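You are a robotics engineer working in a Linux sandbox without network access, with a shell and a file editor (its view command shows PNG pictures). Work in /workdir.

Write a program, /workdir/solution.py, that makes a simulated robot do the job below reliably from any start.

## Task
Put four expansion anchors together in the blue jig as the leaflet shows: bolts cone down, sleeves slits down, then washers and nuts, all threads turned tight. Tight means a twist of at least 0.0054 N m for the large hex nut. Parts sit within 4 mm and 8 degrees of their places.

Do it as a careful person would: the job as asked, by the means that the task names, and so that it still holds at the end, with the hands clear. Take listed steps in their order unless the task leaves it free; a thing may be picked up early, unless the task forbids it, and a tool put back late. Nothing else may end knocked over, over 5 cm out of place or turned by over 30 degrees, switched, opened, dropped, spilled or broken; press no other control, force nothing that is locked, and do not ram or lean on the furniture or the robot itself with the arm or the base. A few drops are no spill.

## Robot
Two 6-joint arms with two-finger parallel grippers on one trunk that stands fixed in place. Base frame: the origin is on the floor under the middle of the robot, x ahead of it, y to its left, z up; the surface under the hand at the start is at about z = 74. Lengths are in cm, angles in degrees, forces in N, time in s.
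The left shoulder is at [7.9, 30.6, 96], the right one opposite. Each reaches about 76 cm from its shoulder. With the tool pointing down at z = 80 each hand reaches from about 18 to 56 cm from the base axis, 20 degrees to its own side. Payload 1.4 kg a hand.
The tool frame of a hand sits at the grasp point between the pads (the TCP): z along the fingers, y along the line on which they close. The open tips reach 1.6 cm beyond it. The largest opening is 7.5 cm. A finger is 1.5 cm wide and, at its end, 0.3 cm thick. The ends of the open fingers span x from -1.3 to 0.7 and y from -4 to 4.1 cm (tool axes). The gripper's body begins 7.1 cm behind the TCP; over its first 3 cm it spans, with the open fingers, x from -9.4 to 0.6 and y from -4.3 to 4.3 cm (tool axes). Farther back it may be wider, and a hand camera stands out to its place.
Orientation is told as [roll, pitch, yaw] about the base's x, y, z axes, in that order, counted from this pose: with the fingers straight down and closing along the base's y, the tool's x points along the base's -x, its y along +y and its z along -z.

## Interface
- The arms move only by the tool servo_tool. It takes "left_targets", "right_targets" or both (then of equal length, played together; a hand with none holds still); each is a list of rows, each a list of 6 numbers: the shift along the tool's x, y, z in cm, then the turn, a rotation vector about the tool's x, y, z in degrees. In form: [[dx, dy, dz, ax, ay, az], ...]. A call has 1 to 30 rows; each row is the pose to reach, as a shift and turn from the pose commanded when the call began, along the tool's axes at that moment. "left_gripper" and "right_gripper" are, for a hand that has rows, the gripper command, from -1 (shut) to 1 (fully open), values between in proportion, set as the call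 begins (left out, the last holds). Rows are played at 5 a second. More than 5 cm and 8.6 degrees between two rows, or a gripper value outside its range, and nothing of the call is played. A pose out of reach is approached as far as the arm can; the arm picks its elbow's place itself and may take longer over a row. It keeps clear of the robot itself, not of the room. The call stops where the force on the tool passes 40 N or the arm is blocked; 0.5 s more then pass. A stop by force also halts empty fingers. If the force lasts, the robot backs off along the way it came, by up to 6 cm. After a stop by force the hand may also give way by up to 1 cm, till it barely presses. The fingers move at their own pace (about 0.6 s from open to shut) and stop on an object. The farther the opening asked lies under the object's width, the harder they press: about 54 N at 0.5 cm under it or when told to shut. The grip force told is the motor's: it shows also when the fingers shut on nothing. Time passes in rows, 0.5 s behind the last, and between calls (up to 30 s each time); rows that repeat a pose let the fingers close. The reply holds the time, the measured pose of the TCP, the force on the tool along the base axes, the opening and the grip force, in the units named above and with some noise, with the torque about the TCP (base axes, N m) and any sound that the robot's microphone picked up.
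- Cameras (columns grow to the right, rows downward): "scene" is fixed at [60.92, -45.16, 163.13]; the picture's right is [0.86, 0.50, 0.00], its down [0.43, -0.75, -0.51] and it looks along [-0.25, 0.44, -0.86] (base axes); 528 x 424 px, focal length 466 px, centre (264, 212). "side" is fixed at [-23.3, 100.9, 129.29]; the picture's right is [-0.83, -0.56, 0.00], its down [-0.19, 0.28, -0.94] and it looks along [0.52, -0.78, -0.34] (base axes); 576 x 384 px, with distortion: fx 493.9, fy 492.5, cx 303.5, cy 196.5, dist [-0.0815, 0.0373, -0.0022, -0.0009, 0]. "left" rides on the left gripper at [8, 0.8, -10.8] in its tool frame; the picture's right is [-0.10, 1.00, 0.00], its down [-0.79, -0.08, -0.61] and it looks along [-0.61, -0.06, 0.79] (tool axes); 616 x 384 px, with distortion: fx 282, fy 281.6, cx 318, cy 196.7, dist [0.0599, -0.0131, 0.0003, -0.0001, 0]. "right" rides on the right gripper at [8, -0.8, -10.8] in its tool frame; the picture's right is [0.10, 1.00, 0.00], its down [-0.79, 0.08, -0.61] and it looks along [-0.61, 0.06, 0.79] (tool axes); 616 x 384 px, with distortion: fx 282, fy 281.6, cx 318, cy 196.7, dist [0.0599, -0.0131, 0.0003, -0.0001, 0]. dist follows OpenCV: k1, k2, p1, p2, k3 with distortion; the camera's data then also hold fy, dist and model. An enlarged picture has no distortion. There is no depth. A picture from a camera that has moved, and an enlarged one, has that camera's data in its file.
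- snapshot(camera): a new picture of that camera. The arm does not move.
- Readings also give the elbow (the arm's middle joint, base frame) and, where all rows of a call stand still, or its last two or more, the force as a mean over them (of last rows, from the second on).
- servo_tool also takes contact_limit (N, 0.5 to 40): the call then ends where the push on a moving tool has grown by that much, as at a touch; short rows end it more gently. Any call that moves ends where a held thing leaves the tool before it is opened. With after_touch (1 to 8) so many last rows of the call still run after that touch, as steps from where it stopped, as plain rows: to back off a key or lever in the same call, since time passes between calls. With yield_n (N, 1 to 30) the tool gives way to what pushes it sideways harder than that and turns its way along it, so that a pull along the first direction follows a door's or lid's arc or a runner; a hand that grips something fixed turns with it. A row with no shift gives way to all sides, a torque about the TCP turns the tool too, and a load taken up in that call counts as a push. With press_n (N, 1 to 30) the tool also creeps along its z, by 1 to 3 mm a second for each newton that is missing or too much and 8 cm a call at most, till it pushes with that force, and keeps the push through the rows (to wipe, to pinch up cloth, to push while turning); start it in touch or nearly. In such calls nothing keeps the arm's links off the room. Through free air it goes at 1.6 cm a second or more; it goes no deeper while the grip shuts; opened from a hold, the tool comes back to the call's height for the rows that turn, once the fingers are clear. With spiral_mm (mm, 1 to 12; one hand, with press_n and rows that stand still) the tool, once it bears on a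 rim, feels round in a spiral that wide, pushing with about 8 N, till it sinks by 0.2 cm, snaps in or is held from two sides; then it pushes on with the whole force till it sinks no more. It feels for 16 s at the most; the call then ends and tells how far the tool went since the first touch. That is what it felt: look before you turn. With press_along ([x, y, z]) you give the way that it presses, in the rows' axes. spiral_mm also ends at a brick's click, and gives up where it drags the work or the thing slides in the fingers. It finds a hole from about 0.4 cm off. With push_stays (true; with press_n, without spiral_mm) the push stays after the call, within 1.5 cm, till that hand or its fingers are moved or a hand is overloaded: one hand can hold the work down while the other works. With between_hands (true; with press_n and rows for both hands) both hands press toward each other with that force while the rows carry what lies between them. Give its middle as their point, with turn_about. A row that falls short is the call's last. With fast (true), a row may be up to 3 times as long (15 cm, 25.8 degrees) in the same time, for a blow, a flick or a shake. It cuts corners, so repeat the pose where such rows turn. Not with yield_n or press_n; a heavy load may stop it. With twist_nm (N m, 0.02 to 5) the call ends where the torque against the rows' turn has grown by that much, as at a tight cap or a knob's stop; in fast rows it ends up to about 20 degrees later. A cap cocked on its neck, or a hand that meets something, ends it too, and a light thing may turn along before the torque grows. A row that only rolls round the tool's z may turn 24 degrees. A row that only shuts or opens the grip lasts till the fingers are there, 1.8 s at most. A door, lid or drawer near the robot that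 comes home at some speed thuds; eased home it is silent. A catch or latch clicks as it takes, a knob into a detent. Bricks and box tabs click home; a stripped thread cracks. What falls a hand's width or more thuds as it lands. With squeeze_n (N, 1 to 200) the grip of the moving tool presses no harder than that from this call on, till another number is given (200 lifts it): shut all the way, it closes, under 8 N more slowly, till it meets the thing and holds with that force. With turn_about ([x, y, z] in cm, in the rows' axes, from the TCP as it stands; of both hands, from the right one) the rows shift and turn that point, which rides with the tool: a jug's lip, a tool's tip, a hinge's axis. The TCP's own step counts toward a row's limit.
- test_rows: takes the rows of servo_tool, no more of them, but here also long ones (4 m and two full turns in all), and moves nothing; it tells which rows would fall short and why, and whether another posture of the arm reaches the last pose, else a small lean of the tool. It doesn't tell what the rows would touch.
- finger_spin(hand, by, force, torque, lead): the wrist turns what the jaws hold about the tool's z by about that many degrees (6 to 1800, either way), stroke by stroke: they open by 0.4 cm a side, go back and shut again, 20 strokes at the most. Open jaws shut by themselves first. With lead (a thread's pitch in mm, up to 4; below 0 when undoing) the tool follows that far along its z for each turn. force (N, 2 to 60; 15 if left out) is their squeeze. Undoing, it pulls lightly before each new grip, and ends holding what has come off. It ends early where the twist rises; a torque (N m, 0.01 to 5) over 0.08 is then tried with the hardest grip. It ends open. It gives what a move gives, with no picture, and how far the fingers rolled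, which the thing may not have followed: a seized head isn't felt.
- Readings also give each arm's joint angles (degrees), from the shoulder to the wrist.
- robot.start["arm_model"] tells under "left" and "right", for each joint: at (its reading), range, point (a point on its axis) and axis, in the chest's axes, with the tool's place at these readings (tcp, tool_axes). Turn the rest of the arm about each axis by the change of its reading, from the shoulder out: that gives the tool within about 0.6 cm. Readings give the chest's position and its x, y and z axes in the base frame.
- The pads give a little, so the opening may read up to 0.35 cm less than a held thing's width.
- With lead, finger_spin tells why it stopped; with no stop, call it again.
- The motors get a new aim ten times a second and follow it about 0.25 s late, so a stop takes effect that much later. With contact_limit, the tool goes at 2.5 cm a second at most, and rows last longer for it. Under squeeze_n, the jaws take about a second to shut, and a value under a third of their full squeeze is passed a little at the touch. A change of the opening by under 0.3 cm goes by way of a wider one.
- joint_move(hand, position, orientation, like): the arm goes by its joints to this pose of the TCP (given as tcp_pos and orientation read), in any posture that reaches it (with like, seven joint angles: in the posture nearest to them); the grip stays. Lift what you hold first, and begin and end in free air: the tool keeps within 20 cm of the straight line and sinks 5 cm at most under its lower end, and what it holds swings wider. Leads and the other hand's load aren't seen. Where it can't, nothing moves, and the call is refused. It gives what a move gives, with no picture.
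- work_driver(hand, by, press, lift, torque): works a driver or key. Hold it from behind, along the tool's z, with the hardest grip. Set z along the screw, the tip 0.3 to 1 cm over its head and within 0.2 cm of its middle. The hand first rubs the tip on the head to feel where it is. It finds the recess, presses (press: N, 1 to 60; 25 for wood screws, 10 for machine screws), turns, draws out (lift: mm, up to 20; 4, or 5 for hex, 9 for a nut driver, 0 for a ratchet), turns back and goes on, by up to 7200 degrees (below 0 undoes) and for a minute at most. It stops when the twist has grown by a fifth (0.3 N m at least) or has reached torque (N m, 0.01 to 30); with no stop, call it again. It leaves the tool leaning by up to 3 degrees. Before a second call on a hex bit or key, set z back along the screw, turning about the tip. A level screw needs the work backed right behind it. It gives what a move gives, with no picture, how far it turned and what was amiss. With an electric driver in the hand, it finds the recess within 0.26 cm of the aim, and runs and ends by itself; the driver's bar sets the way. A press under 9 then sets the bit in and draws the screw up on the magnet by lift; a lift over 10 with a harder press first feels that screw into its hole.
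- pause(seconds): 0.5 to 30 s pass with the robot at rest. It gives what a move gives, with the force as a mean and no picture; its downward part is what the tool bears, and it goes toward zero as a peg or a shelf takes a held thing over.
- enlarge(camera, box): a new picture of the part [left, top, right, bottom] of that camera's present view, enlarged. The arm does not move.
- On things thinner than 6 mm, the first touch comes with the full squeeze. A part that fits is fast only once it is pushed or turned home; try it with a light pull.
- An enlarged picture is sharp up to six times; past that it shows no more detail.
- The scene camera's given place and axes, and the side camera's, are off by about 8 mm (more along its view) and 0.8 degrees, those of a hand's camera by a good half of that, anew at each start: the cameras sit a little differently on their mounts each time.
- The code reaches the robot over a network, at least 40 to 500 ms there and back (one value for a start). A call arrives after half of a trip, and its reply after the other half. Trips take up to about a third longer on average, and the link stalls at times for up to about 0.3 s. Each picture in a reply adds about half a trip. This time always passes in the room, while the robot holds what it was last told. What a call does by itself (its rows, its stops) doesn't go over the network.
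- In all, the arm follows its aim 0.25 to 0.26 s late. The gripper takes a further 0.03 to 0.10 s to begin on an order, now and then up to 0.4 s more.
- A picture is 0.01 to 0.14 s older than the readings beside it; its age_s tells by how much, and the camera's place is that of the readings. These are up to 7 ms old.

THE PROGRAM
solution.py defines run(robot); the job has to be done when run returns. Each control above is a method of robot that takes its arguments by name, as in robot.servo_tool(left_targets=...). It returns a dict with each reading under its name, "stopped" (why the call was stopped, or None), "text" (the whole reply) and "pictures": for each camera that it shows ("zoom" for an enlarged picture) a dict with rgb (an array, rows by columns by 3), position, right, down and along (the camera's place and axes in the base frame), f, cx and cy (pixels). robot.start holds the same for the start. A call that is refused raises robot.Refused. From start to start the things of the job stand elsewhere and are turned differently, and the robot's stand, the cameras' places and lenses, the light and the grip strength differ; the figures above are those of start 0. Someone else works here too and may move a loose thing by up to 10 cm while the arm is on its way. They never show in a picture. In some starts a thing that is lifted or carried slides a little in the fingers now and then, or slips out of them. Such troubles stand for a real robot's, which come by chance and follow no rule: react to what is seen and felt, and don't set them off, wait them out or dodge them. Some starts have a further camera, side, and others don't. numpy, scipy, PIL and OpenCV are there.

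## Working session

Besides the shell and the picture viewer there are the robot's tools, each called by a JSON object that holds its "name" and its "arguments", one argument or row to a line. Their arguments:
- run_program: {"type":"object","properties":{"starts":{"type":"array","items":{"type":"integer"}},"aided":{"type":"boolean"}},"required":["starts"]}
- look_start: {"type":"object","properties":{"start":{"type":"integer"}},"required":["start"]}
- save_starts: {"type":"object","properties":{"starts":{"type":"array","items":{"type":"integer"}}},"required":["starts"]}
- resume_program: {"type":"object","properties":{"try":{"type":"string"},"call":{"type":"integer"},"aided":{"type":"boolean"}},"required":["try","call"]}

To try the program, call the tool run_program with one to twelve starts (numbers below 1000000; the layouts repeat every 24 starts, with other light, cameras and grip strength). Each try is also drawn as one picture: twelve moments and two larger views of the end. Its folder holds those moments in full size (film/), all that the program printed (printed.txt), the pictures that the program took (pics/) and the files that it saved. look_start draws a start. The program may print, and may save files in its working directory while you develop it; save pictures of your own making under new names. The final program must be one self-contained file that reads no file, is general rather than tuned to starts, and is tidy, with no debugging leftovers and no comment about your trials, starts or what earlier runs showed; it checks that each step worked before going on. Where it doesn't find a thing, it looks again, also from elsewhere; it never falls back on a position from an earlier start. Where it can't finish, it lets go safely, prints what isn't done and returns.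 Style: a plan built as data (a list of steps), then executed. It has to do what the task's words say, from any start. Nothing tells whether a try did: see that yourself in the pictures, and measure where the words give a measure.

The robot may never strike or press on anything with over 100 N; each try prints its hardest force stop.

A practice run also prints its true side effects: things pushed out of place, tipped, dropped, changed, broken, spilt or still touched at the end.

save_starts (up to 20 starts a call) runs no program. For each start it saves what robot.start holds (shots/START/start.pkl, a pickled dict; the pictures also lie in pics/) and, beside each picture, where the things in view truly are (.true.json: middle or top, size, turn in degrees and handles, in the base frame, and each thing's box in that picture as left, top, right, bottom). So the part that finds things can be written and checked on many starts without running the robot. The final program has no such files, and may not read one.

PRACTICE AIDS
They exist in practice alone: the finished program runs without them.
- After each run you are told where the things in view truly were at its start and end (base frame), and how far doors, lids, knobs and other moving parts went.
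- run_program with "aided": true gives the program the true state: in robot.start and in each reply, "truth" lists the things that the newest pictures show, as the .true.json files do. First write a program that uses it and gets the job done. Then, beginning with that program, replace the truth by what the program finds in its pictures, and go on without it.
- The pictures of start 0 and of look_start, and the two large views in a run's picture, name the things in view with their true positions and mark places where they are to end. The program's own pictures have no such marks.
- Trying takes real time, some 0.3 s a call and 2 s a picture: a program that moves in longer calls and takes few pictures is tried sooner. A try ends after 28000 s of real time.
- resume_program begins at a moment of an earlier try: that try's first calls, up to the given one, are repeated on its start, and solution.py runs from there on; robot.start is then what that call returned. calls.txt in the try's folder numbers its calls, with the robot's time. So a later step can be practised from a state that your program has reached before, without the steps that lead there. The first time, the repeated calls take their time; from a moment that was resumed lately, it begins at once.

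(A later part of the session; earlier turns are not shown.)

```bash
cd /workdir && cat dev/src/i_fitter.py
```

```text
# ------------------------------------------------------------------- fitting

# Offsets along the camera's heading and across it, for one try after another at a place.
TRIES = ((0, 0), (-1, 0), (1, 0), (0, 1), (0, -1), (-2, 0), (2, 0))
SPANNER_GAP = 3.8
WRENCH_PUSH = 2.5   # the soft arm, told to go this much deeper, keeps the anchor from spinning in the jig
TIGHT = 0.02        # N m, the least twist at which the arm can be told to stop
JIG_LIFT = 4.5      # the soft arm, told to rise by this much, bears most of the jig's weight


class Fitter(Scout):
    """Does the steps of the plan."""

    def __init__(self, robot):
        super().__init__(robot)
        self.home = None            # where the jig stood
        self.failures = 0           # of the step at hand

    def fitter_of(self, kind):
        return self.left if kind == "bolt" else self.right

    # -- taking a part

    def choose(self, arms, part, hole):
        """A grasp of a part; if it costs little more, one that can go straight to the hole."""
        choices = grasps(self.bench, arms, part)
        if not choices:
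            raise Trouble(f"no hand can take the {part.kind} at {np.round(part.middle[:2])}")
        for grasp in choices[:8] if hole is not None else []:
            if grasp.cost < choices[0].cost + 1.0 and placing(
                    self.bench, grasp.arm, part.kind, inv(grasp.pose) @ part.pose, hole) is not None:
                return grasp
        return choices[0]

    def pick(self, part, hole=None):
        """Finds a part from above and takes it up. Returns the arm that holds it."""
        grasp = self.choose(self.arms, part, hole)
        for last in (False, False, True):
            arm, before, held = grasp.arm, grasp.pose, inv(grasp.pose) @ part.pose
            with self.trying(grasp):
                self.travel(arm, shifted(grasp.pose, Z * (grasp.clear + 4)), grasp.gap)
                self.find_part(arm, part)
            far, turn = apart(before, part.pose @ inv(held))
            grasp = self.choose([arm] if far < 2.5 else self.arms, part, hole)
            far, turn = apart(before, grasp.pose)
            if grasp.arm is arm and far < 2.5 and (turn < 12 or last):
                break
        else:
            raise Trouble(f"the {part.kind} did not keep its place")
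        with self.trying(grasp):
            self.take_up(grasp, part)
        return arm

    @contextlib.contextmanager
    def trying(self, grasp):
        """Remembers a grasp that runs into trouble, so that the next one is made another way."""
        try:
            yield
        except Trouble:
            self.bench.failed.append(grasp.pose)
            raise

    def take_up(self, grasp, part):
        """From above a part: goes down, shuts the fingers on it and lifts it."""
        arm, kind = grasp.arm, KINDS[part.kind]
        arm.descend(grasp.pose, (grasp.clear + 2.0, grasp.clear + 0.9), gap=grasp.gap)
        held, before = inv(grasp.pose) @ part.pose, part.middle
        if not self.examine(arm, part, 0.7, 6):
            raise Trouble(f"the {part.kind} did not show when the hand came near")
        pose = shifted(grasp.pose, part.middle - before)
        arm.descend(pose, (grasp.clear + 0.3, 0.45, 0))
        if part.kind == "nut" and not part.lying:
            held = held @ flat(0, 0, wrap(bearing(-pose[:3, 0]) - NUT_HOLD - yaw_of(grasp.pose @ held), 60), 0)
        held = shifted(held, (inv(arm.tool) @ pose)[:3, 3] * (1, 0, 1))
        arm.grip(0, squeeze_n=kind.squeeze)
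        if not -0.35 < arm.gap - kind.width < (0.4 if part.kind == "nut" and part.lying else 0.1):
            gap = arm.gap
            arm.grip(grasp.gap, squeeze_n=200)
            arm.line(shifted(pose, Z * (grasp.clear + 1)), 1.0)
            raise Trouble(f"the fingers shut to {gap:.2f} cm on the {part.kind}")
        self.bench.loose.remove(part)
        arm.load = Part(part.kind, held)
        arm.line(shifted(pose, Z * 3), 0.8, rest=0)
        self.check_load(arm)

    def find_part(self, arm, part):
        """Makes sure of a part's place from above it."""
        bench, before = self.bench, part.middle
        tray = bench.tray_at(before, 3.0)
        if self.examine(arm, part, 1.6, 9 if part.lying else 30):
            pose = part.pose
            if part.stowed:
                bench.move(tray, shifted(tray.pose, part.middle - before))
            elif tray:
                self.track(arm, tray)
            part.pose = pose
            return
        if tray:
            pose = tray.pose
            self.find_again(arm, tray)
            if apart(pose, tray.pose)[0] > 1.5 or apart(pose, tray.pose)[1] > 5:
                raise Trouble(f"the {tray.kind} has been moved")
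        bench.loose.remove(part)
        self.lose(arm, part.kind, before, "is no longer where it was")

    def held_fit(self, arm, held, reach, tips):
        """Looks for the held part within `reach` cm of a pose in the fingers, tipped by one of some angles.

        Returns the score and the pose.
        """
        kind, shapes = arm.load.kind, KINDS[arm.load.kind].shapes
        view = arm.look(Part(kind, arm.tool @ held).hull, reach + 0.15)
        if kind == "bolt":
            shapes, shank = (HELD_BOLT,), apply(held, np.vstack([drum(0.6, z, z + 0.5) for z in range(9)]))
            view.uncover(apply(view.tool, shank[shank[:, 0] > PAD[0, 0]]))
        x, y, z = view.tool[:3, :3].T
        T, pads, fits = view.tool @ held, apply(view.tool, (-0.3, 0, 1.0)), []
        spins = range(-24, 25, 6) if kind == "nut" and len(tips) == 1 else (0,)
        poses = [turned(T, pads, y * tip) @ flat(0, 0, spin, 0) for tip in tips for spin in spins]
        for shape in shapes:
            start = search(view, shape, poses, max(0.04, reach / 15), reach * x, reach * z)[1]
            root = doubt(start, pads, (2.5 * y, 0.7 * x, 0.7 * z), (0.2 * x, 0.2 * z, 0.04 * y))
            fits.append(Fit(view, shape, start, np.c_[root, (0, 0, 4 * (kind == "nut"), 0, 0, 0)]))
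        fit = max(fits, key=lambda fit: fit.score)
        return fit.score, inv(view.tool) @ fit.pose

    def feel(self, arm):
        """Measures how the part lies in the fingers, where it may have slid or tipped. Tells whether it shows."""
        part = arm.load
        slight = np.linspace(-4, 4, 17) if part.kind == "bolt" else (0,)
        score, held = self.held_fit(arm, part.pose, 0.25, slight)
        if score < 0.75:
            limit = 78 if part.kind == "washer" else 36
            rough = self.held_fit(arm, part.pose, 1.2, range(-limit, limit + 1, 3))[1]
            score, held = max((score + 0.05, held), self.held_fit(arm, rough, 0.25, slight), key=lambda fit: fit[0])
        if score > 0.55:
            part.pose = held
        return score > 0.55

    def release(self, arm):
        """Opens the fingers and raises them clear of the part."""
        top, kind = apply(arm.tool, arm.load.hull)[:, 2].max(), KINDS[arm.load.kind]
        arm.load = None
        arm.grip(kind.width + 1.4, squeeze_n=200)
        arm.line(shifted(arm.tool, Z * (top + 2.5 - apply(arm.tool, PAD)[:, 2].min())), 1.2)

    # -- moving a part to a handier place

    def set_down(self, arm, keep_out=()):
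        """Puts the held part on a free spot of the table, handy for the arm that fits such parts."""
        bench, part = self.bench, arm.load
        kind, fitter = KINDS[part.kind], self.fitter_of(part.kind)
        lying = part.kind == "bolt" or (part.kind == "sleeve" and not -20 < levelling_lean(part.pose) < 50)
        spots = table_cells(1.5).reshape(-1, 3)
        spots = spots[(spots[:, 0] > max(bench.front + 5, 24)) & (abs(spots[:, 1]) < 36)]
        areas = [block(tray.pose, 0, 0, *TRAY_HALF[tray.kind], 1) for tray in bench.trays]
        space = beside(spots, np.vstack([bench.blocks(floors=False), *areas, *keep_out])).min(1)
        space -= kind.length / 2 if lying else kind.radius
        costs = (0.5 * np.maximum(4.5 - space, 0) ** 2 + 0.02 * np.linalg.norm(spots - arm.place, axis=1)
                 + 0.15 * np.maximum(np.linalg.norm((spots - fitter.base)[:, :2], axis=1) - 42, 0)
                 + 0.3 * np.maximum(abs(np.linalg.norm((spots - arm.base)[:, :2], axis=1) - 38) - 9, 0))
        blocks, balls = bench.blocks(), hand_balls(kind.width + 1.4)
        lean = levelling_lean(part.pose)
        lean = np.clip(wrap(lean + 90, 180), -35, 42) if lying else np.clip(lean, -15, 42)

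        def lowered(R, spot):
            T = frame(R, spot - R @ part.middle)
            return shifted(T, Z * (TABLE - apply(T, np.vstack([part.hull, PAD]))[:, 2].min()))

        def handy(T):
            again = frame(attitude(bearing(-(T @ part.pose)[:3, 2]), 40), T[:3, 3])
            return not lying or (room(again, balls, blocks) > 0.2 and fitter.ease(again) > 8
                                 and fitter.ease(shifted(again, Z * 6)) > 3)

        spots, turns = spots[np.argsort(costs)[:400:5]], sorted(range(-120, 121, 15), key=abs)
        for fussy, spot, turn in itertools.product((True, False), spots, turns):
            T = lowered(attitude(bearing(spot - arm.base) + turn, lean), spot)
            if (room(T, balls, blocks) > 0.2 and arm.ease(T) > 3 and arm.ease(shifted(T, Z * 4)) > 0
                    and (not fussy or handy(T))):
                break
        else:
            raise Trouble(f"there is no free spot for the {part.kind}")
        self.travel(arm, shifted(T, Z * 3))
        self.feel(arm)
        T = lowered(T[:3, :3], spot)
        arm.line(shifted(T, Z * 0.8), 1.0)
        arm.line(shifted(T, -Z * 0.25), 0.4)
        arm.relax()
        self.check_load(arm)
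        laid = Part(part.kind, arm.tool @ part.pose)
        x, y = laid.middle[:2]
        laid.pose = (rolled_pose(part.kind, (x, y, TABLE), bearing(laid.pose[:3, 2])) if lying
                     else flat(x, y, yaw_of(laid.pose)))
        self.release(arm)
        if not self.examine(arm, laid, 1.6, 9 if lying else 30):
            self.lose(arm, laid.kind, laid.middle, "did not stay where it was put down")
        bench.loose.append(laid)

    @staticmethod
    def upright(T, part, at):
        """The tool pose nearest to T that stands a held part upright at a point."""
        pose = T @ part.pose
        axis = pose[:3, 2]
        tilt = unit(np.cross(axis, Z) + 1e-9) * math.degrees(math.acos(min(axis[2], 1.0)))
        return shifted(turned(T, pose[:3, 3], tilt), at - pose[:3, 3])

    # -- putting a part in its place

    def bolt_end(self, view, jig, hole):
        """The middle of the upper end of the bolt in a hole, or None."""
        T = jig @ frame(p=(HOLES[hole], 0, KINDS["bolt"].seat))
        start = search(view, BOLT_END, [T], 0.04, 0.9 * X, 0.9 * Y)[1]
        fit = Fit(view, BOLT_END, start, [0.1, 0.1, 0, 0.3, 0.3, 0.03])
        return apply(fit.pose, Z * KINDS["bolt"].length) if fit.score > GOOD and fit.count > 24 else None

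    def hover(self, arm, pose):
        """From the pose at the mouth, the one above it from which the camera sees the bolt's end."""
        part = arm.load
        kind, sight = KINDS[part.kind], apply(pose, part.pose[:3, 3] - arm.mount[:3, 3]) - pose[:3, 3]
        if part.kind == "bolt":
            aside = np.zeros(3)
        elif pose[2, 0] > 0.35:
            aside = 3.3 * pose[:3, 1]
        else:
            slope = norm(sight[:2]) / (kind.hover - sight[2])
            aside = unit(sight * (1, 1, 0)) * max(0.0, kind.radius + 1.15 - kind.hover * slope)
        return shifted(pose, Z * kind.hover + aside)

    def aim(self, arm, hole):
        """Lines the held part up over its place. Returns the tool pose at the mouth, and the jig's pose."""
        part = arm.load
        for _ in range(3):
            pose = placing(self.bench, arm, part.kind, part.pose, hole)
            if pose is None:
                raise Trouble(f"the {arm.side} hand cannot bring the {part.kind} upright to its place")
            self.travel(arm, self.hover(arm, pose))
            if part.kind == "bolt":
                jig = self.see_jig(arm)
            else:                       # the bolt's end is the aim, and little of the jig may be in view
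                self.track(arm, self.bench.jig, least=15)
                jig = self.bench.jig.pose
            if not self.feel(arm):
                raise Trouble(f"the {part.kind} does not show in the fingers")
            for _ in range(2):
                end = mouth = apply(jig, (HOLES[hole], 0, mouth_height(part.kind)))
                if part.kind != "bolt":
                    view = arm.look(mouth + drum(1.0, 0, 0), 0.5)
                    end = self.bolt_end(view.without([apply(view.tool, part.hull)], 0.05), jig, hole)
                pose = self.upright(arm.tool, part, mouth if end is None else end)
                far, turn = apart(arm.tool, self.hover(arm, pose))
                if turn > 8:
                    break
                if end is not None and far < 0.8 and turn < 2.5:
                    return pose, jig
                arm.line(shifted(self.hover(arm, pose), Z * 0.5 * (end is None)), 1.0)
        self.find_again(arm, self.bench.jig)
        raise Trouble(f"the {part.kind} could not be lined up with its place")

    def lower(self, arm, pose, depth):
        """Goes down from the mouth by a depth. Returns how far the hand followed."""
        arm.line(shifted(pose, -Z * depth), 0.4)
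        self.check_load(arm)
        return pose[2, 3] - arm.place[2]

    def work_down(self, arm, pose, depth):
        """Goes down from the mouth by a depth; on a rim, it circles under a light push. Tells whether it got there."""
        for radius in (0.18, 0.3, 0.45):
            short = depth - self.lower(arm, pose, depth)
            if short < 0.55:
                return True
            bearing_down = shifted(pose, -Z * min(depth, depth - short + 0.5))
            arm.play([shifted(bearing_down, radius * level(angle)) for angle in range(0, 400, 40)])
        return depth - self.lower(arm, pose, depth) < 0.55

    def slide_on(self, arm, pose, axis):
        """Takes a bolt, sleeve or washer down from its mouth to its seat, which lies on `axis`."""
        name = arm.load.kind
        if name == "washer":
            return self.lower(arm, pose, 0.7) > 0.42 and self.lower(arm, pose, 1.35) > 0.85
        if not (self.work_down(arm, pose, 1.0) if name == "bolt" else self.lower(arm, pose, 1.1) > 0.6):
            return False
        pose = shifted(pose, (axis - apply(pose, arm.load.place)) * (1, 1, 0))
        if name == "sleeve":
            arm.line(shifted(pose, -Z * (BOLT_TIP - 0.5)), 1.0, rest=0)
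        return self.work_down(arm, pose, mouth_height(name) - KINDS[name].seat)

    def washer_follows(self, arm):
        """How well the washer shows right under the held nut, where it is when the nut is on its bolt."""
        nut, drop = apply(arm.tool, arm.load.place), BOLT_TIP - KINDS["washer"].seat
        view = arm.look(nut + drum(1.2, -drop - 1.0, 1), 0.3)
        view = view.without([apply(view.tool, arm.load.hull), nut + drum(0.6, -2.5, 0)], 0.05)
        return presence(view, KINDS["washer"].shapes, flat(*nut[:2], 0, nut[2] - drop))

    def start_thread(self, arm, pose):
        """Presses the nut on the bolt and gives it a first turn. Tells whether the anchor then follows a light pull."""
        poses = [turned(pose, apply(pose, arm.load.place), -Z * angle) for angle in range(8, FIRST_TURN + 1, 8)]
        self.lower(arm, pose, 0.8)
        arm.play([shifted(T, -Z * 0.8) for T in poses + poses[-1:]])
        pressed, pose = self.washer_follows(arm), poses[-1]
        self.lower(arm, pose, -1.7)
        if min(pressed, self.washer_follows(arm)) < 0.7:
            self.lower(arm, pose, -2.4)
            if self.washer_follows(arm) < 0.52:
                return False
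        self.lower(arm, pose, 0.2)
        return True

    def put(self, arm, hole):
        """Puts the held part in its place and looks whether it sits there."""
        kind = arm.load.kind
        for offset in TRIES:
            pose, jig = self.aim(arm, hole)
            pose = shifted(pose, rot(Z * bearing(-pose[:3, 0])) @ (*offset, 0) * KINDS[kind].play)
            arm.descend(pose, KINDS[kind].hover * np.array([0.6, 0.35]), arm.load.place)
            arm.descend(pose, (0.3,), arm.load.place)
            if (self.start_thread(arm, pose) if kind == "nut"
                    else self.slide_on(arm, pose, apply(jig, (HOLES[hole], 0, 0)))):
                break
            if kind != "nut":
                arm.line(shifted(pose, Z * 1.5), 0.8)
        else:
            self.set_down(arm)
            raise Trouble(f"the {kind} did not go onto its place, and will be taken anew")
        self.release(arm)
        if kind != "nut" and not self.seated(arm, kind, hole, jig):
            self.lose(arm, kind, self.bench.hole(hole), "does not sit in its place")
        self.bench.fitted[hole].append(kind)

    def seated(self, arm, kind, hole, jig):
        """Whether a bolt, sleeve or washer shows at its seat."""
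        view = arm.look(apply(jig, (HOLES[hole], 0, BOLT_TIP)) + drum(1.2, -2, 0), 0.7)
        end = self.bolt_end(view, jig, hole)
        if end is None or kind == "bolt":
            return end is not None
        shapes = [above(shape, KINDS[kind].length - 1.0) for shape in KINDS[kind].shapes]
        seat = flat(*end[:2], 0, end[2] - BOLT_TIP + KINDS[kind].seat)
        return presence(view.without([end + drum(0.58, -1.1, 0)], 0.03), shapes, seat) > GOOD

    def shows(self, arm, kind, hole):
        """Looks anew whether a part is in its place."""
        if not self.face(arm, self.bench.hole(hole, BOLT_TIP / 2), 24):
            return False
        self.see_jig(arm)
        return self.find_nut(arm, hole)[1].score > GOOD if kind == "nut" else self.seated(arm, kind, hole, self.bench.jig.pose)

    def fit(self, kind, hole):
        """Fits one part: takes it, by way of a handier spot if need be, and puts it in its place."""
        bench = self.bench
        for turn in range(7):
            arm = next((arm for arm in self.arms if arm.load), None)
            if kind in bench.fitted[hole]:
                return
            if arm is None:
                if not bench.parts(kind):
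                    self.hunt(kind, bench.hole(hole), ((50, -50, 0)[self.failures % 3],))
                if not bench.parts(kind):
                    raise Trouble(f"no {kind} was found")
                self.pick(min(bench.parts(kind), key=lambda part: (len(bench.failures_at(part)), part.middle[1])), hole)
            elif (turn == 0 and self.failures % 3 == 2) or placing(bench, arm, kind, arm.load.pose, hole) is None:
                self.set_down(arm)
            else:
                self.put(arm, hole)
        raise Trouble(f"the {kind} did not come to its place")

    # -- running a nut down

    def find_nut(self, arm, hole):
        """A close picture of an anchor's top, and the fit of a nut on it."""
        at = self.bench.hole(hole, KINDS["nut"].seat + 0.45)
        view = arm.look(at + drum(1.2, -0.7, 1.45), 0.8)
        sight = unit(at - view.eye)
        across = unit(np.cross(sight, Z))
        start = search(view, nut_shape, [flat(*at[:2], yaw, at[2]) for yaw in range(0, 60, 6)], 0.07,
                       1.0 * across, 1.2 * np.cross(sight, across))[1]
        return view, max((Fit(view, nut_shape, shifted(start, sight * more), [1, 1, 5, 0.3, 0.3, 0.3])
                          for more in (-0.6, 0, 0.6)), key=lambda fit: fit.score)

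    def read_nut(self, arm, hole):
        """The pose of the nut on an anchor, and whether it is down: then the bolt's end is level with it."""
        view, fit = self.find_nut(arm, hole)
        if fit.score < GOOD:
            del self.bench.fitted[hole][len(KINDS) - 1:]
            self.lose(arm, "nut", self.bench.hole(hole), "does not show on its anchor")
        down = tip_depth(view, fit.pose) < 0.17
        if down and not washer_under(view, fit.pose):
            raise Trouble("the washer does not show under the nut")
        return fit.pose, down

    def spin(self, arm, at, start, end):
        """Gives a nut a clockwise stroke between two headings, and swings the open fingers back by half a turn."""
        arm.lag = np.zeros(3)
        arm.play(arc(at - Z * 0.5, start, end, 15) + [spanner(at, end)], 0, 3, fast=True, squeeze_n=200)
        if abs(arm.gap - NUT_FLATS) > 0.35:
            raise Trouble("the fingers missed the nut")
        arm.play(arc(at, end, end + 180, 15)[1:] + [spanner(at, end + 180)], SPANNER_GAP, 3, fast=True)

    def wrench(self, arm, at, start):
        """Turns a nut while pushing its anchor into the jig. Tells whether it stood against the twist."""
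        poses = arc(at - Z * WRENCH_PUSH, start, start - 150, 6)
        arm.grip(0)
        arm.line(poses[0], 0.6, rest=2)
        firm = not arm.play(poses[1:11], twist_nm=TIGHT)
        arm.play(poses[10:] + [spanner(at, start - 150)] * 2)
        arm.grip(SPANNER_GAP)
        return firm

    def tighten(self, hole):
        """Runs a nut down by half turns until the bolt's end is level with it, then turns it hard."""
        self.fit("nut", hole)
        seat = self.bench.hole(hole, KINDS["nut"].seat)

        def spare(arm):
            return min(arm.ease(spanner(seat + Z * up, bearing(seat - arm.base) + turn))
                       for up in (0.6, 3.6) for turn in range(-90, 91, 30))

        arm = max(self.arms, key=lambda arm: min(spare(arm), 15) + 8 * (not arm.resting))
        end, firm = bearing(seat - arm.base) - 90, False
        self.travel(arm, spanner(seat + Z * 3.6, end + 150), SPANNER_GAP)
        self.see_jig(arm)
        for count in (11, 4, 4, 4, 4, 4):
            nut, down = self.read_nut(arm, hole)
            if down and firm:
                return
            # The tips stay well over the washer, which they would squeeze out of its place.
            at = np.r_[nut[:2, 3], nut[2, 3] + 0.5 if down else max(nut[2, 3] - 0.25, seat[2] + 0.55)]
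            start = end + 150 + wrap(yaw_of(nut) + NUT_HOLD - end - 150, 60)
            arm.descend(spanner(at, start), (2.0, 0.8, 0), gap=SPANNER_GAP)
            for _ in range(1 if down else count):
                self.spin(arm, at, start, end)
                start = end + 180
            firm = down and self.wrench(arm, at, start)
            arm.line(shifted(arm.tool, Z * 3.0), 1.0)
        raise Trouble("the nut did not come tight")

    # -- sliding the jig

    def drag(self, arm, grip, way):
        """Takes most of the held jig's weight off the table and draws it along a way."""
        height, push = (arm.tool @ inv(grip))[2, 3], np.zeros(3)

        def pulling(state):
            poses = [flat(*(state + push * share), height + JIG_LIFT * lift) @ grip
                     for lift in (1, 0.5, 0) for share in (1, 0.7, 0.4, 0)]
            return next((T for T in poses if arm.ease(T) > 1.5), poses[-1])

        arm.line(shifted(arm.tool, Z * JIG_LIFT), 1.0)
        for k, states in enumerate(np.array_split(way, 5) + [way[-1:]] * 3):
            if arm.gap < JIG_WIDTH - 0.6:
                return self.displace(self.bench.jig, arm.tool @ inv(grip))
            arm.play([pulling(state) for state in np.repeat(states, 2, 0)])
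            now = arm.tool @ inv(grip)
            miss = np.r_[states[-1, :2] - now[:2, 3], wrap(states[-1, 2] - yaw_of(now))]
            if k > 3 and norm(miss * (1, 1, 0.2)) < 0.8:
                break
            push = np.clip(push + 0.6 * miss, (-3, -3, -12), (3, 3, 12))
        self.displace(self.bench.jig, now)
        arm.line(flat(*now[:2, 3], yaw_of(now), height) @ grip, 0.8, rest=2)

    def slide(self, goals):
        """Slides the jig to one of some goals, after clearing its way."""
        bench, arm = self.bench, self.left
        for _ in range(6):
            for way, parts in jig_routes(bench, arm, goals(bench.jig.pose)):
                grip = jig_grip(bench, arm, way)
                if grip is not None:
                    break
            else:
                raise Trouble("there is no way for the jig")
            if not parts:
                break
            lane = [block(flat(*state), 0, 0, JIG_LENGTH / 2, JIG_WIDTH / 2, 0) for state in way]
            self.set_down(self.pick(parts[0]), lane)
        self.travel(arm, shifted(bench.jig.pose @ grip, Z * 9), FULL_GAP)
        jig = self.see_jig(arm)
        pose = flat(*jig[:2, 3], yaw_of(jig), jig[2, 3]) @ grip
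        arm.line(shifted(pose, Z * 4), 1.5, rest=0)
        arm.descend(pose, (2.5, 1.0, 0))
        arm.grip(0, squeeze_n=200)
        if abs(arm.gap - JIG_WIDTH) < 0.4:
            self.drag(arm, grip, way)
        arm.grip(FULL_GAP)
        arm.line(shifted(arm.tool, Z * 9), 1.5)
        self.see_jig(arm)
        if norm((bench.jig.place - flat(*way[-1])[:3, 3])[:2]) > 2.2 or abs(wrap(yaw_of(bench.jig.pose) - way[-1, 2])) > 10:
            raise Trouble("the jig did not come along")

    def fetch_jig(self):
        """Brings the jig before the robot, where both hands reach all its holes."""
        bench = self.bench

        def goals(jig):
            turns = [wrap(90 - yaw_of(jig), 180) + more for more in (-180, 0, 180)]
            return [(0.08 * abs(x - 29) + 0.1 * abs(y + 3), x, y, turn)
                    for x in range(25, 36) for y in (-7, -5, -3, -1) for turn in turns if abs(turn) < 170]

        x, y = bench.jig.place[:2]
        if self.home is None:
            self.home = bench.jig.pose
        if not (25 < x < 35 and -8 < y < 0 and abs(wrap(yaw_of(bench.jig.pose) - 90, 180)) < 12):
            self.slide(goals)
        if yaw_of(bench.jig.pose) < 0:
            self.displace(bench.jig, bench.jig.pose @ flat(0, 0, 180, 0))
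            self.home = self.home @ flat(0, 0, 180, 0)
        for arm, count, fixed in ((self.left, 2, None), (self.right, 3, bench.jig)):
            self.circle(arm, bench.jig, count, rough=False)
            self.calibrate(arm, fixed)

    def return_jig(self):
        """Slides the jig back to where it stood."""
        def goals(jig):
            turn = wrap(yaw_of(self.home) - yaw_of(jig))
            return [(0.3 * math.hypot(dx, dy) + 0.05 * abs(more), self.home[0, 3] + dx, self.home[1, 3] + dy, turn + more)
                    for dx, dy, more in itertools.product((-1.5, 0, 1.5), (-1.5, 0, 1.5), (-8, 0, 8))]

        far, turn = apart(self.bench.jig.pose, self.home)
        if far > 3.8 or turn > 20:
            self.slide(goals)

    def inspect(self):
        """Looks whether all four anchors stand in the jig with their nuts down."""
        for hole in range(len(HOLES)):
            at = self.bench.hole(hole, BOLT_TIP)
            if not self.face(self.left, at, 20):
                raise Trouble("an anchor is out of sight")
            self.see_jig(self.left)
            if not self.read_nut(self.left, hole)[1]:
                raise Trouble("a nut is not down")

    # -- after trouble

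    def count_in(self, arm, kind, place):
        """Looks whether a part that was lost near the jig has come to sit on an anchor."""
        for hole, parts in enumerate(self.bench.fitted):
            if (list(KINDS).index(kind) == len(parts) and norm((self.bench.hole(hole) - place)[:2]) < 7
                    and self.missing(kind) and self.shows(arm, kind, hole)):
                parts.append(kind)

    def recover(self):
        """Frees the fingers of whatever they hold but should not, and looks for what was lost."""
        for arm in self.arms:
            if not arm.load and not arm.resting and arm.gap > 0.7:
                arm.grip(min(arm.gap + 1.0, FULL_GAP), squeeze_n=200)
        if self.lost:
            kind, place, arm = self.lost
            arm.line(shifted(arm.tool, Z * np.clip(TABLE + 14 - arm.place[2], 0, 8)), 1.5)
            self.count_in(arm, kind, place)
            self.lost = None
            self.hunt(kind, place, (0, 70))
            self.count_in(arm, kind, place)

    def withdraw(self):
        """Lays down what is held and takes the hands away."""
        for arm in self.arms:
            if arm.load:
                self.set_down(arm)
        for arm in self.arms:
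            self.rest(arm)
```

{"name": "run_program", "arguments": {
  "starts": [38,39]
}}

```text
start 38: the program ran to its end; ended at 1652 s after 730 calls; force stops 0; side effects: none; picture: runs/033_start38/film.png
truly, at the start (base frame, cm): blue anchor jig middle [37.4, 21.1, 75.7], turned -4.0 degrees; large cone bolt middle [39.5, 37.7, 76.0], turned -2.0 degrees; long slit sleeve middle [51.8, -11.1, 77.7], turned -90.0 degrees; large washer middle [45.8, -11.1, 75.4], turned -90.0 degrees; large cone bolt middle [44.0, 37.5, 76.0], turned 178.0 degrees; long slit sleeve middle [51.8, -15.7, 77.7], turned -70.0 degrees; large washer middle [45.8, -15.7, 75.4], turned -90.0 degrees; large cone bolt middle [48.3, 37.3, 76.0], turned -2.0 degrees; long slit sleeve middle [51.8, -20.3, 77.7], turned -50.0 degrees; large washer middle [45.8, -20.3, 75.4], turned -90.0 degrees; large cone bolt middle [52.7, 37.2, 76.0], turned -2.0 degrees; long slit sleeve middle [51.8, -24.9, 77.7], turned -30.0 degrees; large washer middle [45.8, -24.9, 75.4], turned -90.0 degrees; large hex nut middle [50.4, 8.2, 74.5], turned 0.0 degrees; large hex nut middle [36.8, -0.3, 74.5], turned 91.0 degrees; large hex nut middle [29.3, -26.4, 74.5], turned -39.0 degrees
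truly, at the end (base frame, cm): blue anchor jig middle [36.8, 21.4, 75.7], turned -4.0 degrees; large cone bolt middle [26.9, 22.2, 79.3], turned 129.0 degrees; long slit sleeve middle [26.9, 22.2, 79.3], turned 160.0 degrees; large washer middle [27.0, 22.2, 82.7], turned -123.0 degrees; large cone bolt middle [33.5, 21.7, 79.3], turned 123.0 degrees; long slit sleeve middle [33.5, 21.7, 79.3], turned -159.0 degrees; large washer middle [33.5, 21.7, 82.7], turned -103.0 degrees; large cone bolt middle [40.1, 21.2, 79.3], turned 115.0 degrees; long slit sleeve middle [40.1, 21.2, 79.3], turned -161.0 degrees; large washer middle [40.2, 21.3, 82.7], turned 161.0 degrees; large cone bolt middle [46.7, 20.7, 79.3], turned 167.0 degrees; long slit sleeve middle [46.7, 20.7, 79.3], turned -23.0 degrees; large washer middle [46.7, 20.8, 82.7], turned -142.0 degrees; large hex nut middle [26.9, 22.2, 83.4], turned -109.0 degrees; large hex nut middle [40.1, 21.2, 83.4], turned 1.0 degrees; large hex nut middle [46.7, 20.7, 83.4], turned 32.0 degrees
All four anchors are together and tight.
calls 730 sim 1652 real 2748 cpu 183

start 39: the program ran to its end; ended at 1538 s after 705 calls; force stops 0; side effects: none; picture: runs/033_start39/film.png
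truly, at the start (base frame, cm): blue anchor jig middle [37.5, 17.3, 75.7], turned 90.0 degrees; large cone bolt middle [44.3, 47.5, 76.0], turned 4.0 degrees; long slit sleeve middle [55.9, -1.2, 77.7], turned -89.0 degrees; large washer middle [49.9, -1.3, 75.4], turned -89.0 degrees; large cone bolt middle [48.8, 47.8, 76.0], turned -176.0 degrees; long slit sleeve middle [55.9, -5.8, 77.7], turned -69.0 degrees; large washer middle [49.9, -5.9, 75.4], turned -89.0 degrees; large cone bolt middle [53.1, 48.2, 76.0], turned 4.0 degrees; long slit sleeve middle [56.0, -10.4, 77.7], turned -49.0 degrees; large washer middle [50.0, -10.5, 75.4], turned -89.0 degrees; large cone bolt middle [57.5, 48.5, 76.0], turned 4.0 degrees; long slit sleeve middle [56.0, -15.0, 77.7], turned -29.0 degrees; large washer middle [50.0, -15.1, 75.4], turned -89.0 degrees; large hex nut middle [48.8, -22.9, 74.5], turned -119.0 degrees; large hex nut middle [58.2, 11.5, 74.5], turned -169.0 degrees; large hex nut middle [46.4, 14.2, 74.5], turned 131.0 degrees
truly, at the end (base frame, cm): blue anchor jig middle [34.2, 17.4, 75.7], turned 89.0 degrees; large cone bolt middle [34.0, 7.5, 79.3], turned 30.0 degrees; long slit sleeve middle [34.3, 27.3, 79.3], turned -10.0 degrees; large washer middle [34.3, 27.2, 82.7], turned 69.0 degrees; large cone bolt middle [34.1, 14.0, 79.3], turned 4.0 degrees; long slit sleeve middle [34.2, 20.6, 79.3], turned 141.0 degrees; large washer middle [34.2, 20.6, 82.7], turned 74.0 degrees; large cone bolt middle [34.2, 20.7, 79.3], turned 54.0 degrees; long slit sleeve middle [34.2, 14.0, 79.3], turned 167.0 degrees; large washer middle [34.2, 14.0, 82.7], turned 100.0 degrees; large cone bolt middle [34.2, 27.3, 79.3], turned 22.0 degrees; long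 slit sleeve middle [34.1, 7.5, 79.3], turned -172.0 degrees; large washer middle [34.1, 7.5, 82.7], turned -17.0 degrees; large hex nut middle [34.0, 7.5, 83.4], turned 65.0 degrees; large hex nut middle [34.2, 20.7, 83.4], turned -23.0 degrees; large hex nut middle [34.2, 27.3, 83.4], turned -77.0 degrees
fit nut 3: the nut is no longer where it was
return jig: the jig did not come along
All four anchors are together and tight.
calls 705 sim 1538 real 2537 cpu 174
```

```bash
cd /workdir && python3 dev/chk.py 033_start38 033_start39; grep "=====\|PRINT" runs/033_start39/log.txt | tail -8; awk '/step 22/,0' runs/033_start39/log.txt | cut -c1-220 | head -90
```

```text
033_start38 misses: [('331', 'slide_on'), ('362', 'slide_on'), ('393', 'slide_on')] set_down 1
 low []
 tip ['0.26', '0.08', '0.08', '0.76', '0.08', '0.10', '0.26', '0.10', '0.08', '0.28', '0.08', '0.10', '0.08', '0.08', '0.10', '0.08']
 felt []
033_start39 misses: [] set_down 1
 low []
 tip ['0.22', '0.08', '0.06', '0.22', '0.08', '0.08', '0.26', '0.08', '0.12', '0.26', '0.08', '0.12', '0.08', '0.08', '0.10', '0.08']
 felt [('311', 'shift [-0.13  0.02 -0.34] turn [-0.39 -1.34 -0.02] at'), ('335', 'shift [-0.43  0.02 -0.19] turn [-0.97 -0.46  0.16] at')]
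 593  1281s PRINT fit nut 3: the nut is no longer where it was
 625  1337s ===== step 21 ('tighten', 3) real 2111 cpu 161
 667  1474s ===== step 22 ('return_jig',) real 2396 cpu 167
 687  1515s PRINT return jig: the jig did not come along
 688  1517s ===== step 23 ('inspect',) real 2493 cpu 169
 704  1533s ===== step 99 ('withdraw',) real 2534 cpu 174
 705  1538s PRINT All four anchors are together and tight.
 705  1538s PRINT calls 705 sim 1538 real 2537 cpu 174
 667  1474s ===== step 22 ('return_jig',) real 2396 cpu 167
 667  1474s slide function
 667  1474s  fly left [29.85 -1.44 86.7 ]h-88l-0 7.50
 669  1478s  fit#249 refit<see 1.00 n98 at [29.41 -2.2  77.28] yaw 91 tilt 0.2 s0.50
 670  1480s  . line<slide 4 to [29.4  -1.74 81.58] off [ 0.18 -0.11  0.06] 0.8deg F [ 0.6 -0.9  0.3] g7.52  
 671  1482s  . line<descend 4 to [29.4  -1.74 80.08] off [ 0.16 -0.07  0.07] 0.8deg F [0.6 1.2 0.2] g7.52  
 672  1484s  . line<descend 4 to [29.4  -1.74 78.58] off [ 0.05 -0.03 -0.09] 0.7deg F [ 1.1 -1.6 -0.7] g7.52  
 673  1485s  . line<descend 3 to [29.4  -1.74 77.58] off [ 0.08  0.02 -0.02] 0.8deg F [ 0.4  0.4 -0.1] g7.52  
 674  1486s  grip 0.0 -> 4.97 at [29.47 -1.69 77.5 ] lag [-0.19  0.06  0.02]
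 675  1489s  . line<drag 6 to [29.47 -1.69 82.  ] off [ 0.02  0.12 -4.24] 0.2deg F [  2.    0.9 -20.9] g4.97  
 676  1492s  . drag<slide 12 to [31.64  5.25 82.  ] off [-0.87 -2.43 -4.17] 5.2deg F [ -0.5  -5.5 -19.7] g4.97  
 677  1495s  . drag<slide 12 to [34.31 14.75 82.  ] off [-1.16 -1.97 -4.13] 5.7deg F [ -0.6  -4.6 -24.4] g4.97  
 678  1498s  . drag<slide 12 to [36.23 18.96 82.  ] off [-1.87 -1.76 -4.12] 6.2deg F [ -3.   -3.4 -24.6] g4.97  
 679  1502s  . drag<slide 12 to [37.73 18.73 82.  ] off [-3.15 -1.48 -3.98] 7.9deg F [ -4.4  -3.6 -23.6] g4.97  
 680  1504s  . drag<slide 10 to [39.5  18.36 82.  ] off [-4.59 -1.12 -3.93] 10.4deg F [ -7.5  -1.4 -20.2] g4.97  
 681  1506s  . drag<slide 2 to [39.98 18.07 82.  ] off [-4.92 -0.87 -3.88] 11.1deg F [ -8.3  -1.  -18.9] g4.97  
 682  1507s  . drag<slide 2 to [39.98 17.81 82.  ] off [-4.88 -0.64 -3.88] 11.2deg F [ -8.1  -0.1 -18.2] g4.97  
 683  1508s  . drag<slide 2 to [39.98 17.57 82.  ] off [-4.9  -0.44 -3.89] 11.4deg F [ -7.8   0.  -18.1] g4.97  
 684  1511s  . line<drag 11 to [35.02 17.11 77.5 ] off [-0.77 -0.22  0.13] 1.6deg F [-4.1  1.2  4.4] g4.97  
 685  1512s  grip 7.5 -> 7.48 at [34.7  16.98 77.61] lag [-0.19  0.06  0.02]
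 686  1515s  . line<slide 8 to [34.7  16.98 86.61] off [-0.28  0.1  -0.45] 0.4deg F [ 0.2  0.3 -0.5] g7.48  
 687  1515s  fit#250 refit<see 0.97 n66 at [33.9  16.26 77.39] yaw 88 tilt 0.1 s0.34
 687  1515s PRINT return jig: the jig did not come along
 688  1517s grip 7.5 -> 7.48 at [34.42 17.07 86.16] lag [-0.19  0.06  0.02]
 688  1517s ===== step 23 ('inspect',) real 2493 cpu 169
 688  1517s fly left [34.02  6.04 91.64]h-41l-0 0.40
 691  1520s fit#251 refit<see 0.88 n59 at [33.65 16.23 77.25] yaw 88 tilt 0.2 s0.28
 692  1520s fit#252 find_nut<read_nut 0.93 n138 at [33.23  6.37 83.01] yaw 4 tilt 0.3 s0.53
 692  1520s fit#253 find_nut<read_nut 0.94 n138 at [33.24  6.36 82.97] yaw 4 tilt 0.2 s0.53
 692  1520s fit#254 find_nut<read_nut 0.93 n138 at [33.24  6.35 82.94] yaw 4 tilt 0.2 s0.53
 692  1520s tip_depth -> 0.08
 692  1520s fit#255 presence<washer_under 0.79 n34 at [33.37  6.34 82.61] yaw 0 tilt 0.0 s0.33
 692  1520s fit#256 presence<washer_under 0.85 n52 at [33.33  6.38 82.6 ] yaw 0 tilt 0.0 s0.28
 692  1520s fly left [33.99 12.66 91.64]h-32l-0 0.40
 695  1524s fit#257 refit<see 1.00 n99 at [33.82 16.25 77.26] yaw 88 tilt 0.2 s0.38
 696  1524s fit#258 find_nut<read_nut 0.92 n138 at [33.6  12.98 83.04] yaw 14 tilt 0.1 s0.58
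 696  1524s fit#259 find_nut<read_nut 0.92 n138 at [33.61 12.97 83.01] yaw 14 tilt 0.1 s0.58
 696  1524s fit#260 find_nut<read_nut 0.92 n138 at [33.62 12.97 82.98] yaw 14 tilt 0.2 s0.58
 696  1524s tip_depth -> 0.08
 696  1524s fit#261 presence<washer_under 0.74 n35 at [33.72 12.94 82.68] yaw -0 tilt 0.0 s0.32
 696  1524s fit#262 presence<washer_under 0.75 n51 at [33.69 12.99 82.68] yaw 0 tilt 0.0 s0.28
 696  1524s fly left [34.39 19.37 91.64]h-21l-0 0.40
 699  1529s fit#263 refit<see 1.00 n133 at [33.85 16.45 77.36] yaw 88 tilt 0.3 s0.48
 700  1529s fit#264 find_nut<read_nut 0.87 n132 at [33.8  19.71 83.08] yaw 37 tilt 0.0 s0.52
 700  1529s fit#265 find_nut<read_nut 0.87 n132 at [33.81 19.71 83.04] yaw 37 tilt 0.0 s0.52
 700  1529s fit#266 find_nut<read_nut 0.86 n132 at [33.82 19.7  83.01] yaw 37 tilt 0.1 s0.52
 700  1529s tip_depth -> 0.10
 700  1529s fit#267 presence<washer_under 0.53 n34 at [33.91 19.62 82.72] yaw 0 tilt 0.0 s0.30
 700  1529s fit#268 presence<washer_under 0.66 n50 at [33.86 19.64 82.72] yaw -0 tilt 0.0 s0.26
 700  1529s fly left [34.64 26.28 91.64]h-7l-0 0.40
 703  1533s fit#269 refit<see 0.99 n154 at [33.89 16.62 77.33] yaw 88 tilt 0.3 s0.54
 704  1533s fit#270 find_nut<read_nut 0.79 n132 at [34.   26.49 83.07] yaw 42 tilt 0.1 s0.51
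 704  1533s fit#271 find_nut<read_nut 0.78 n132 at [34.02 26.49 83.03] yaw 42 tilt 0.1 s0.51
 704  1533s fit#272 find_nut<read_nut 0.77 n132 at [34.03 26.49 82.99] yaw 42 tilt 0.1 s0.51
 704  1533s tip_depth -> 0.08
 704  1533s fit#273 presence<washer_under 0.63 n35 at [34.12 26.41 82.71] yaw -0 tilt 0.0 s0.29
 704  1533s fit#274 presence<washer_under 0.75 n48 at [34.07 26.42 82.71] yaw 0 tilt 0.0 s0.25
 704  1533s ===== step 99 ('withdraw',) real 2534 cpu 174
 704  1533s fly left [28. 39. 98.]h20l-0
 705  1538s PRINT All four anchors are together and tight.
 705  1538s PRINT calls 705 sim 1538 real 2537 cpu 174
```

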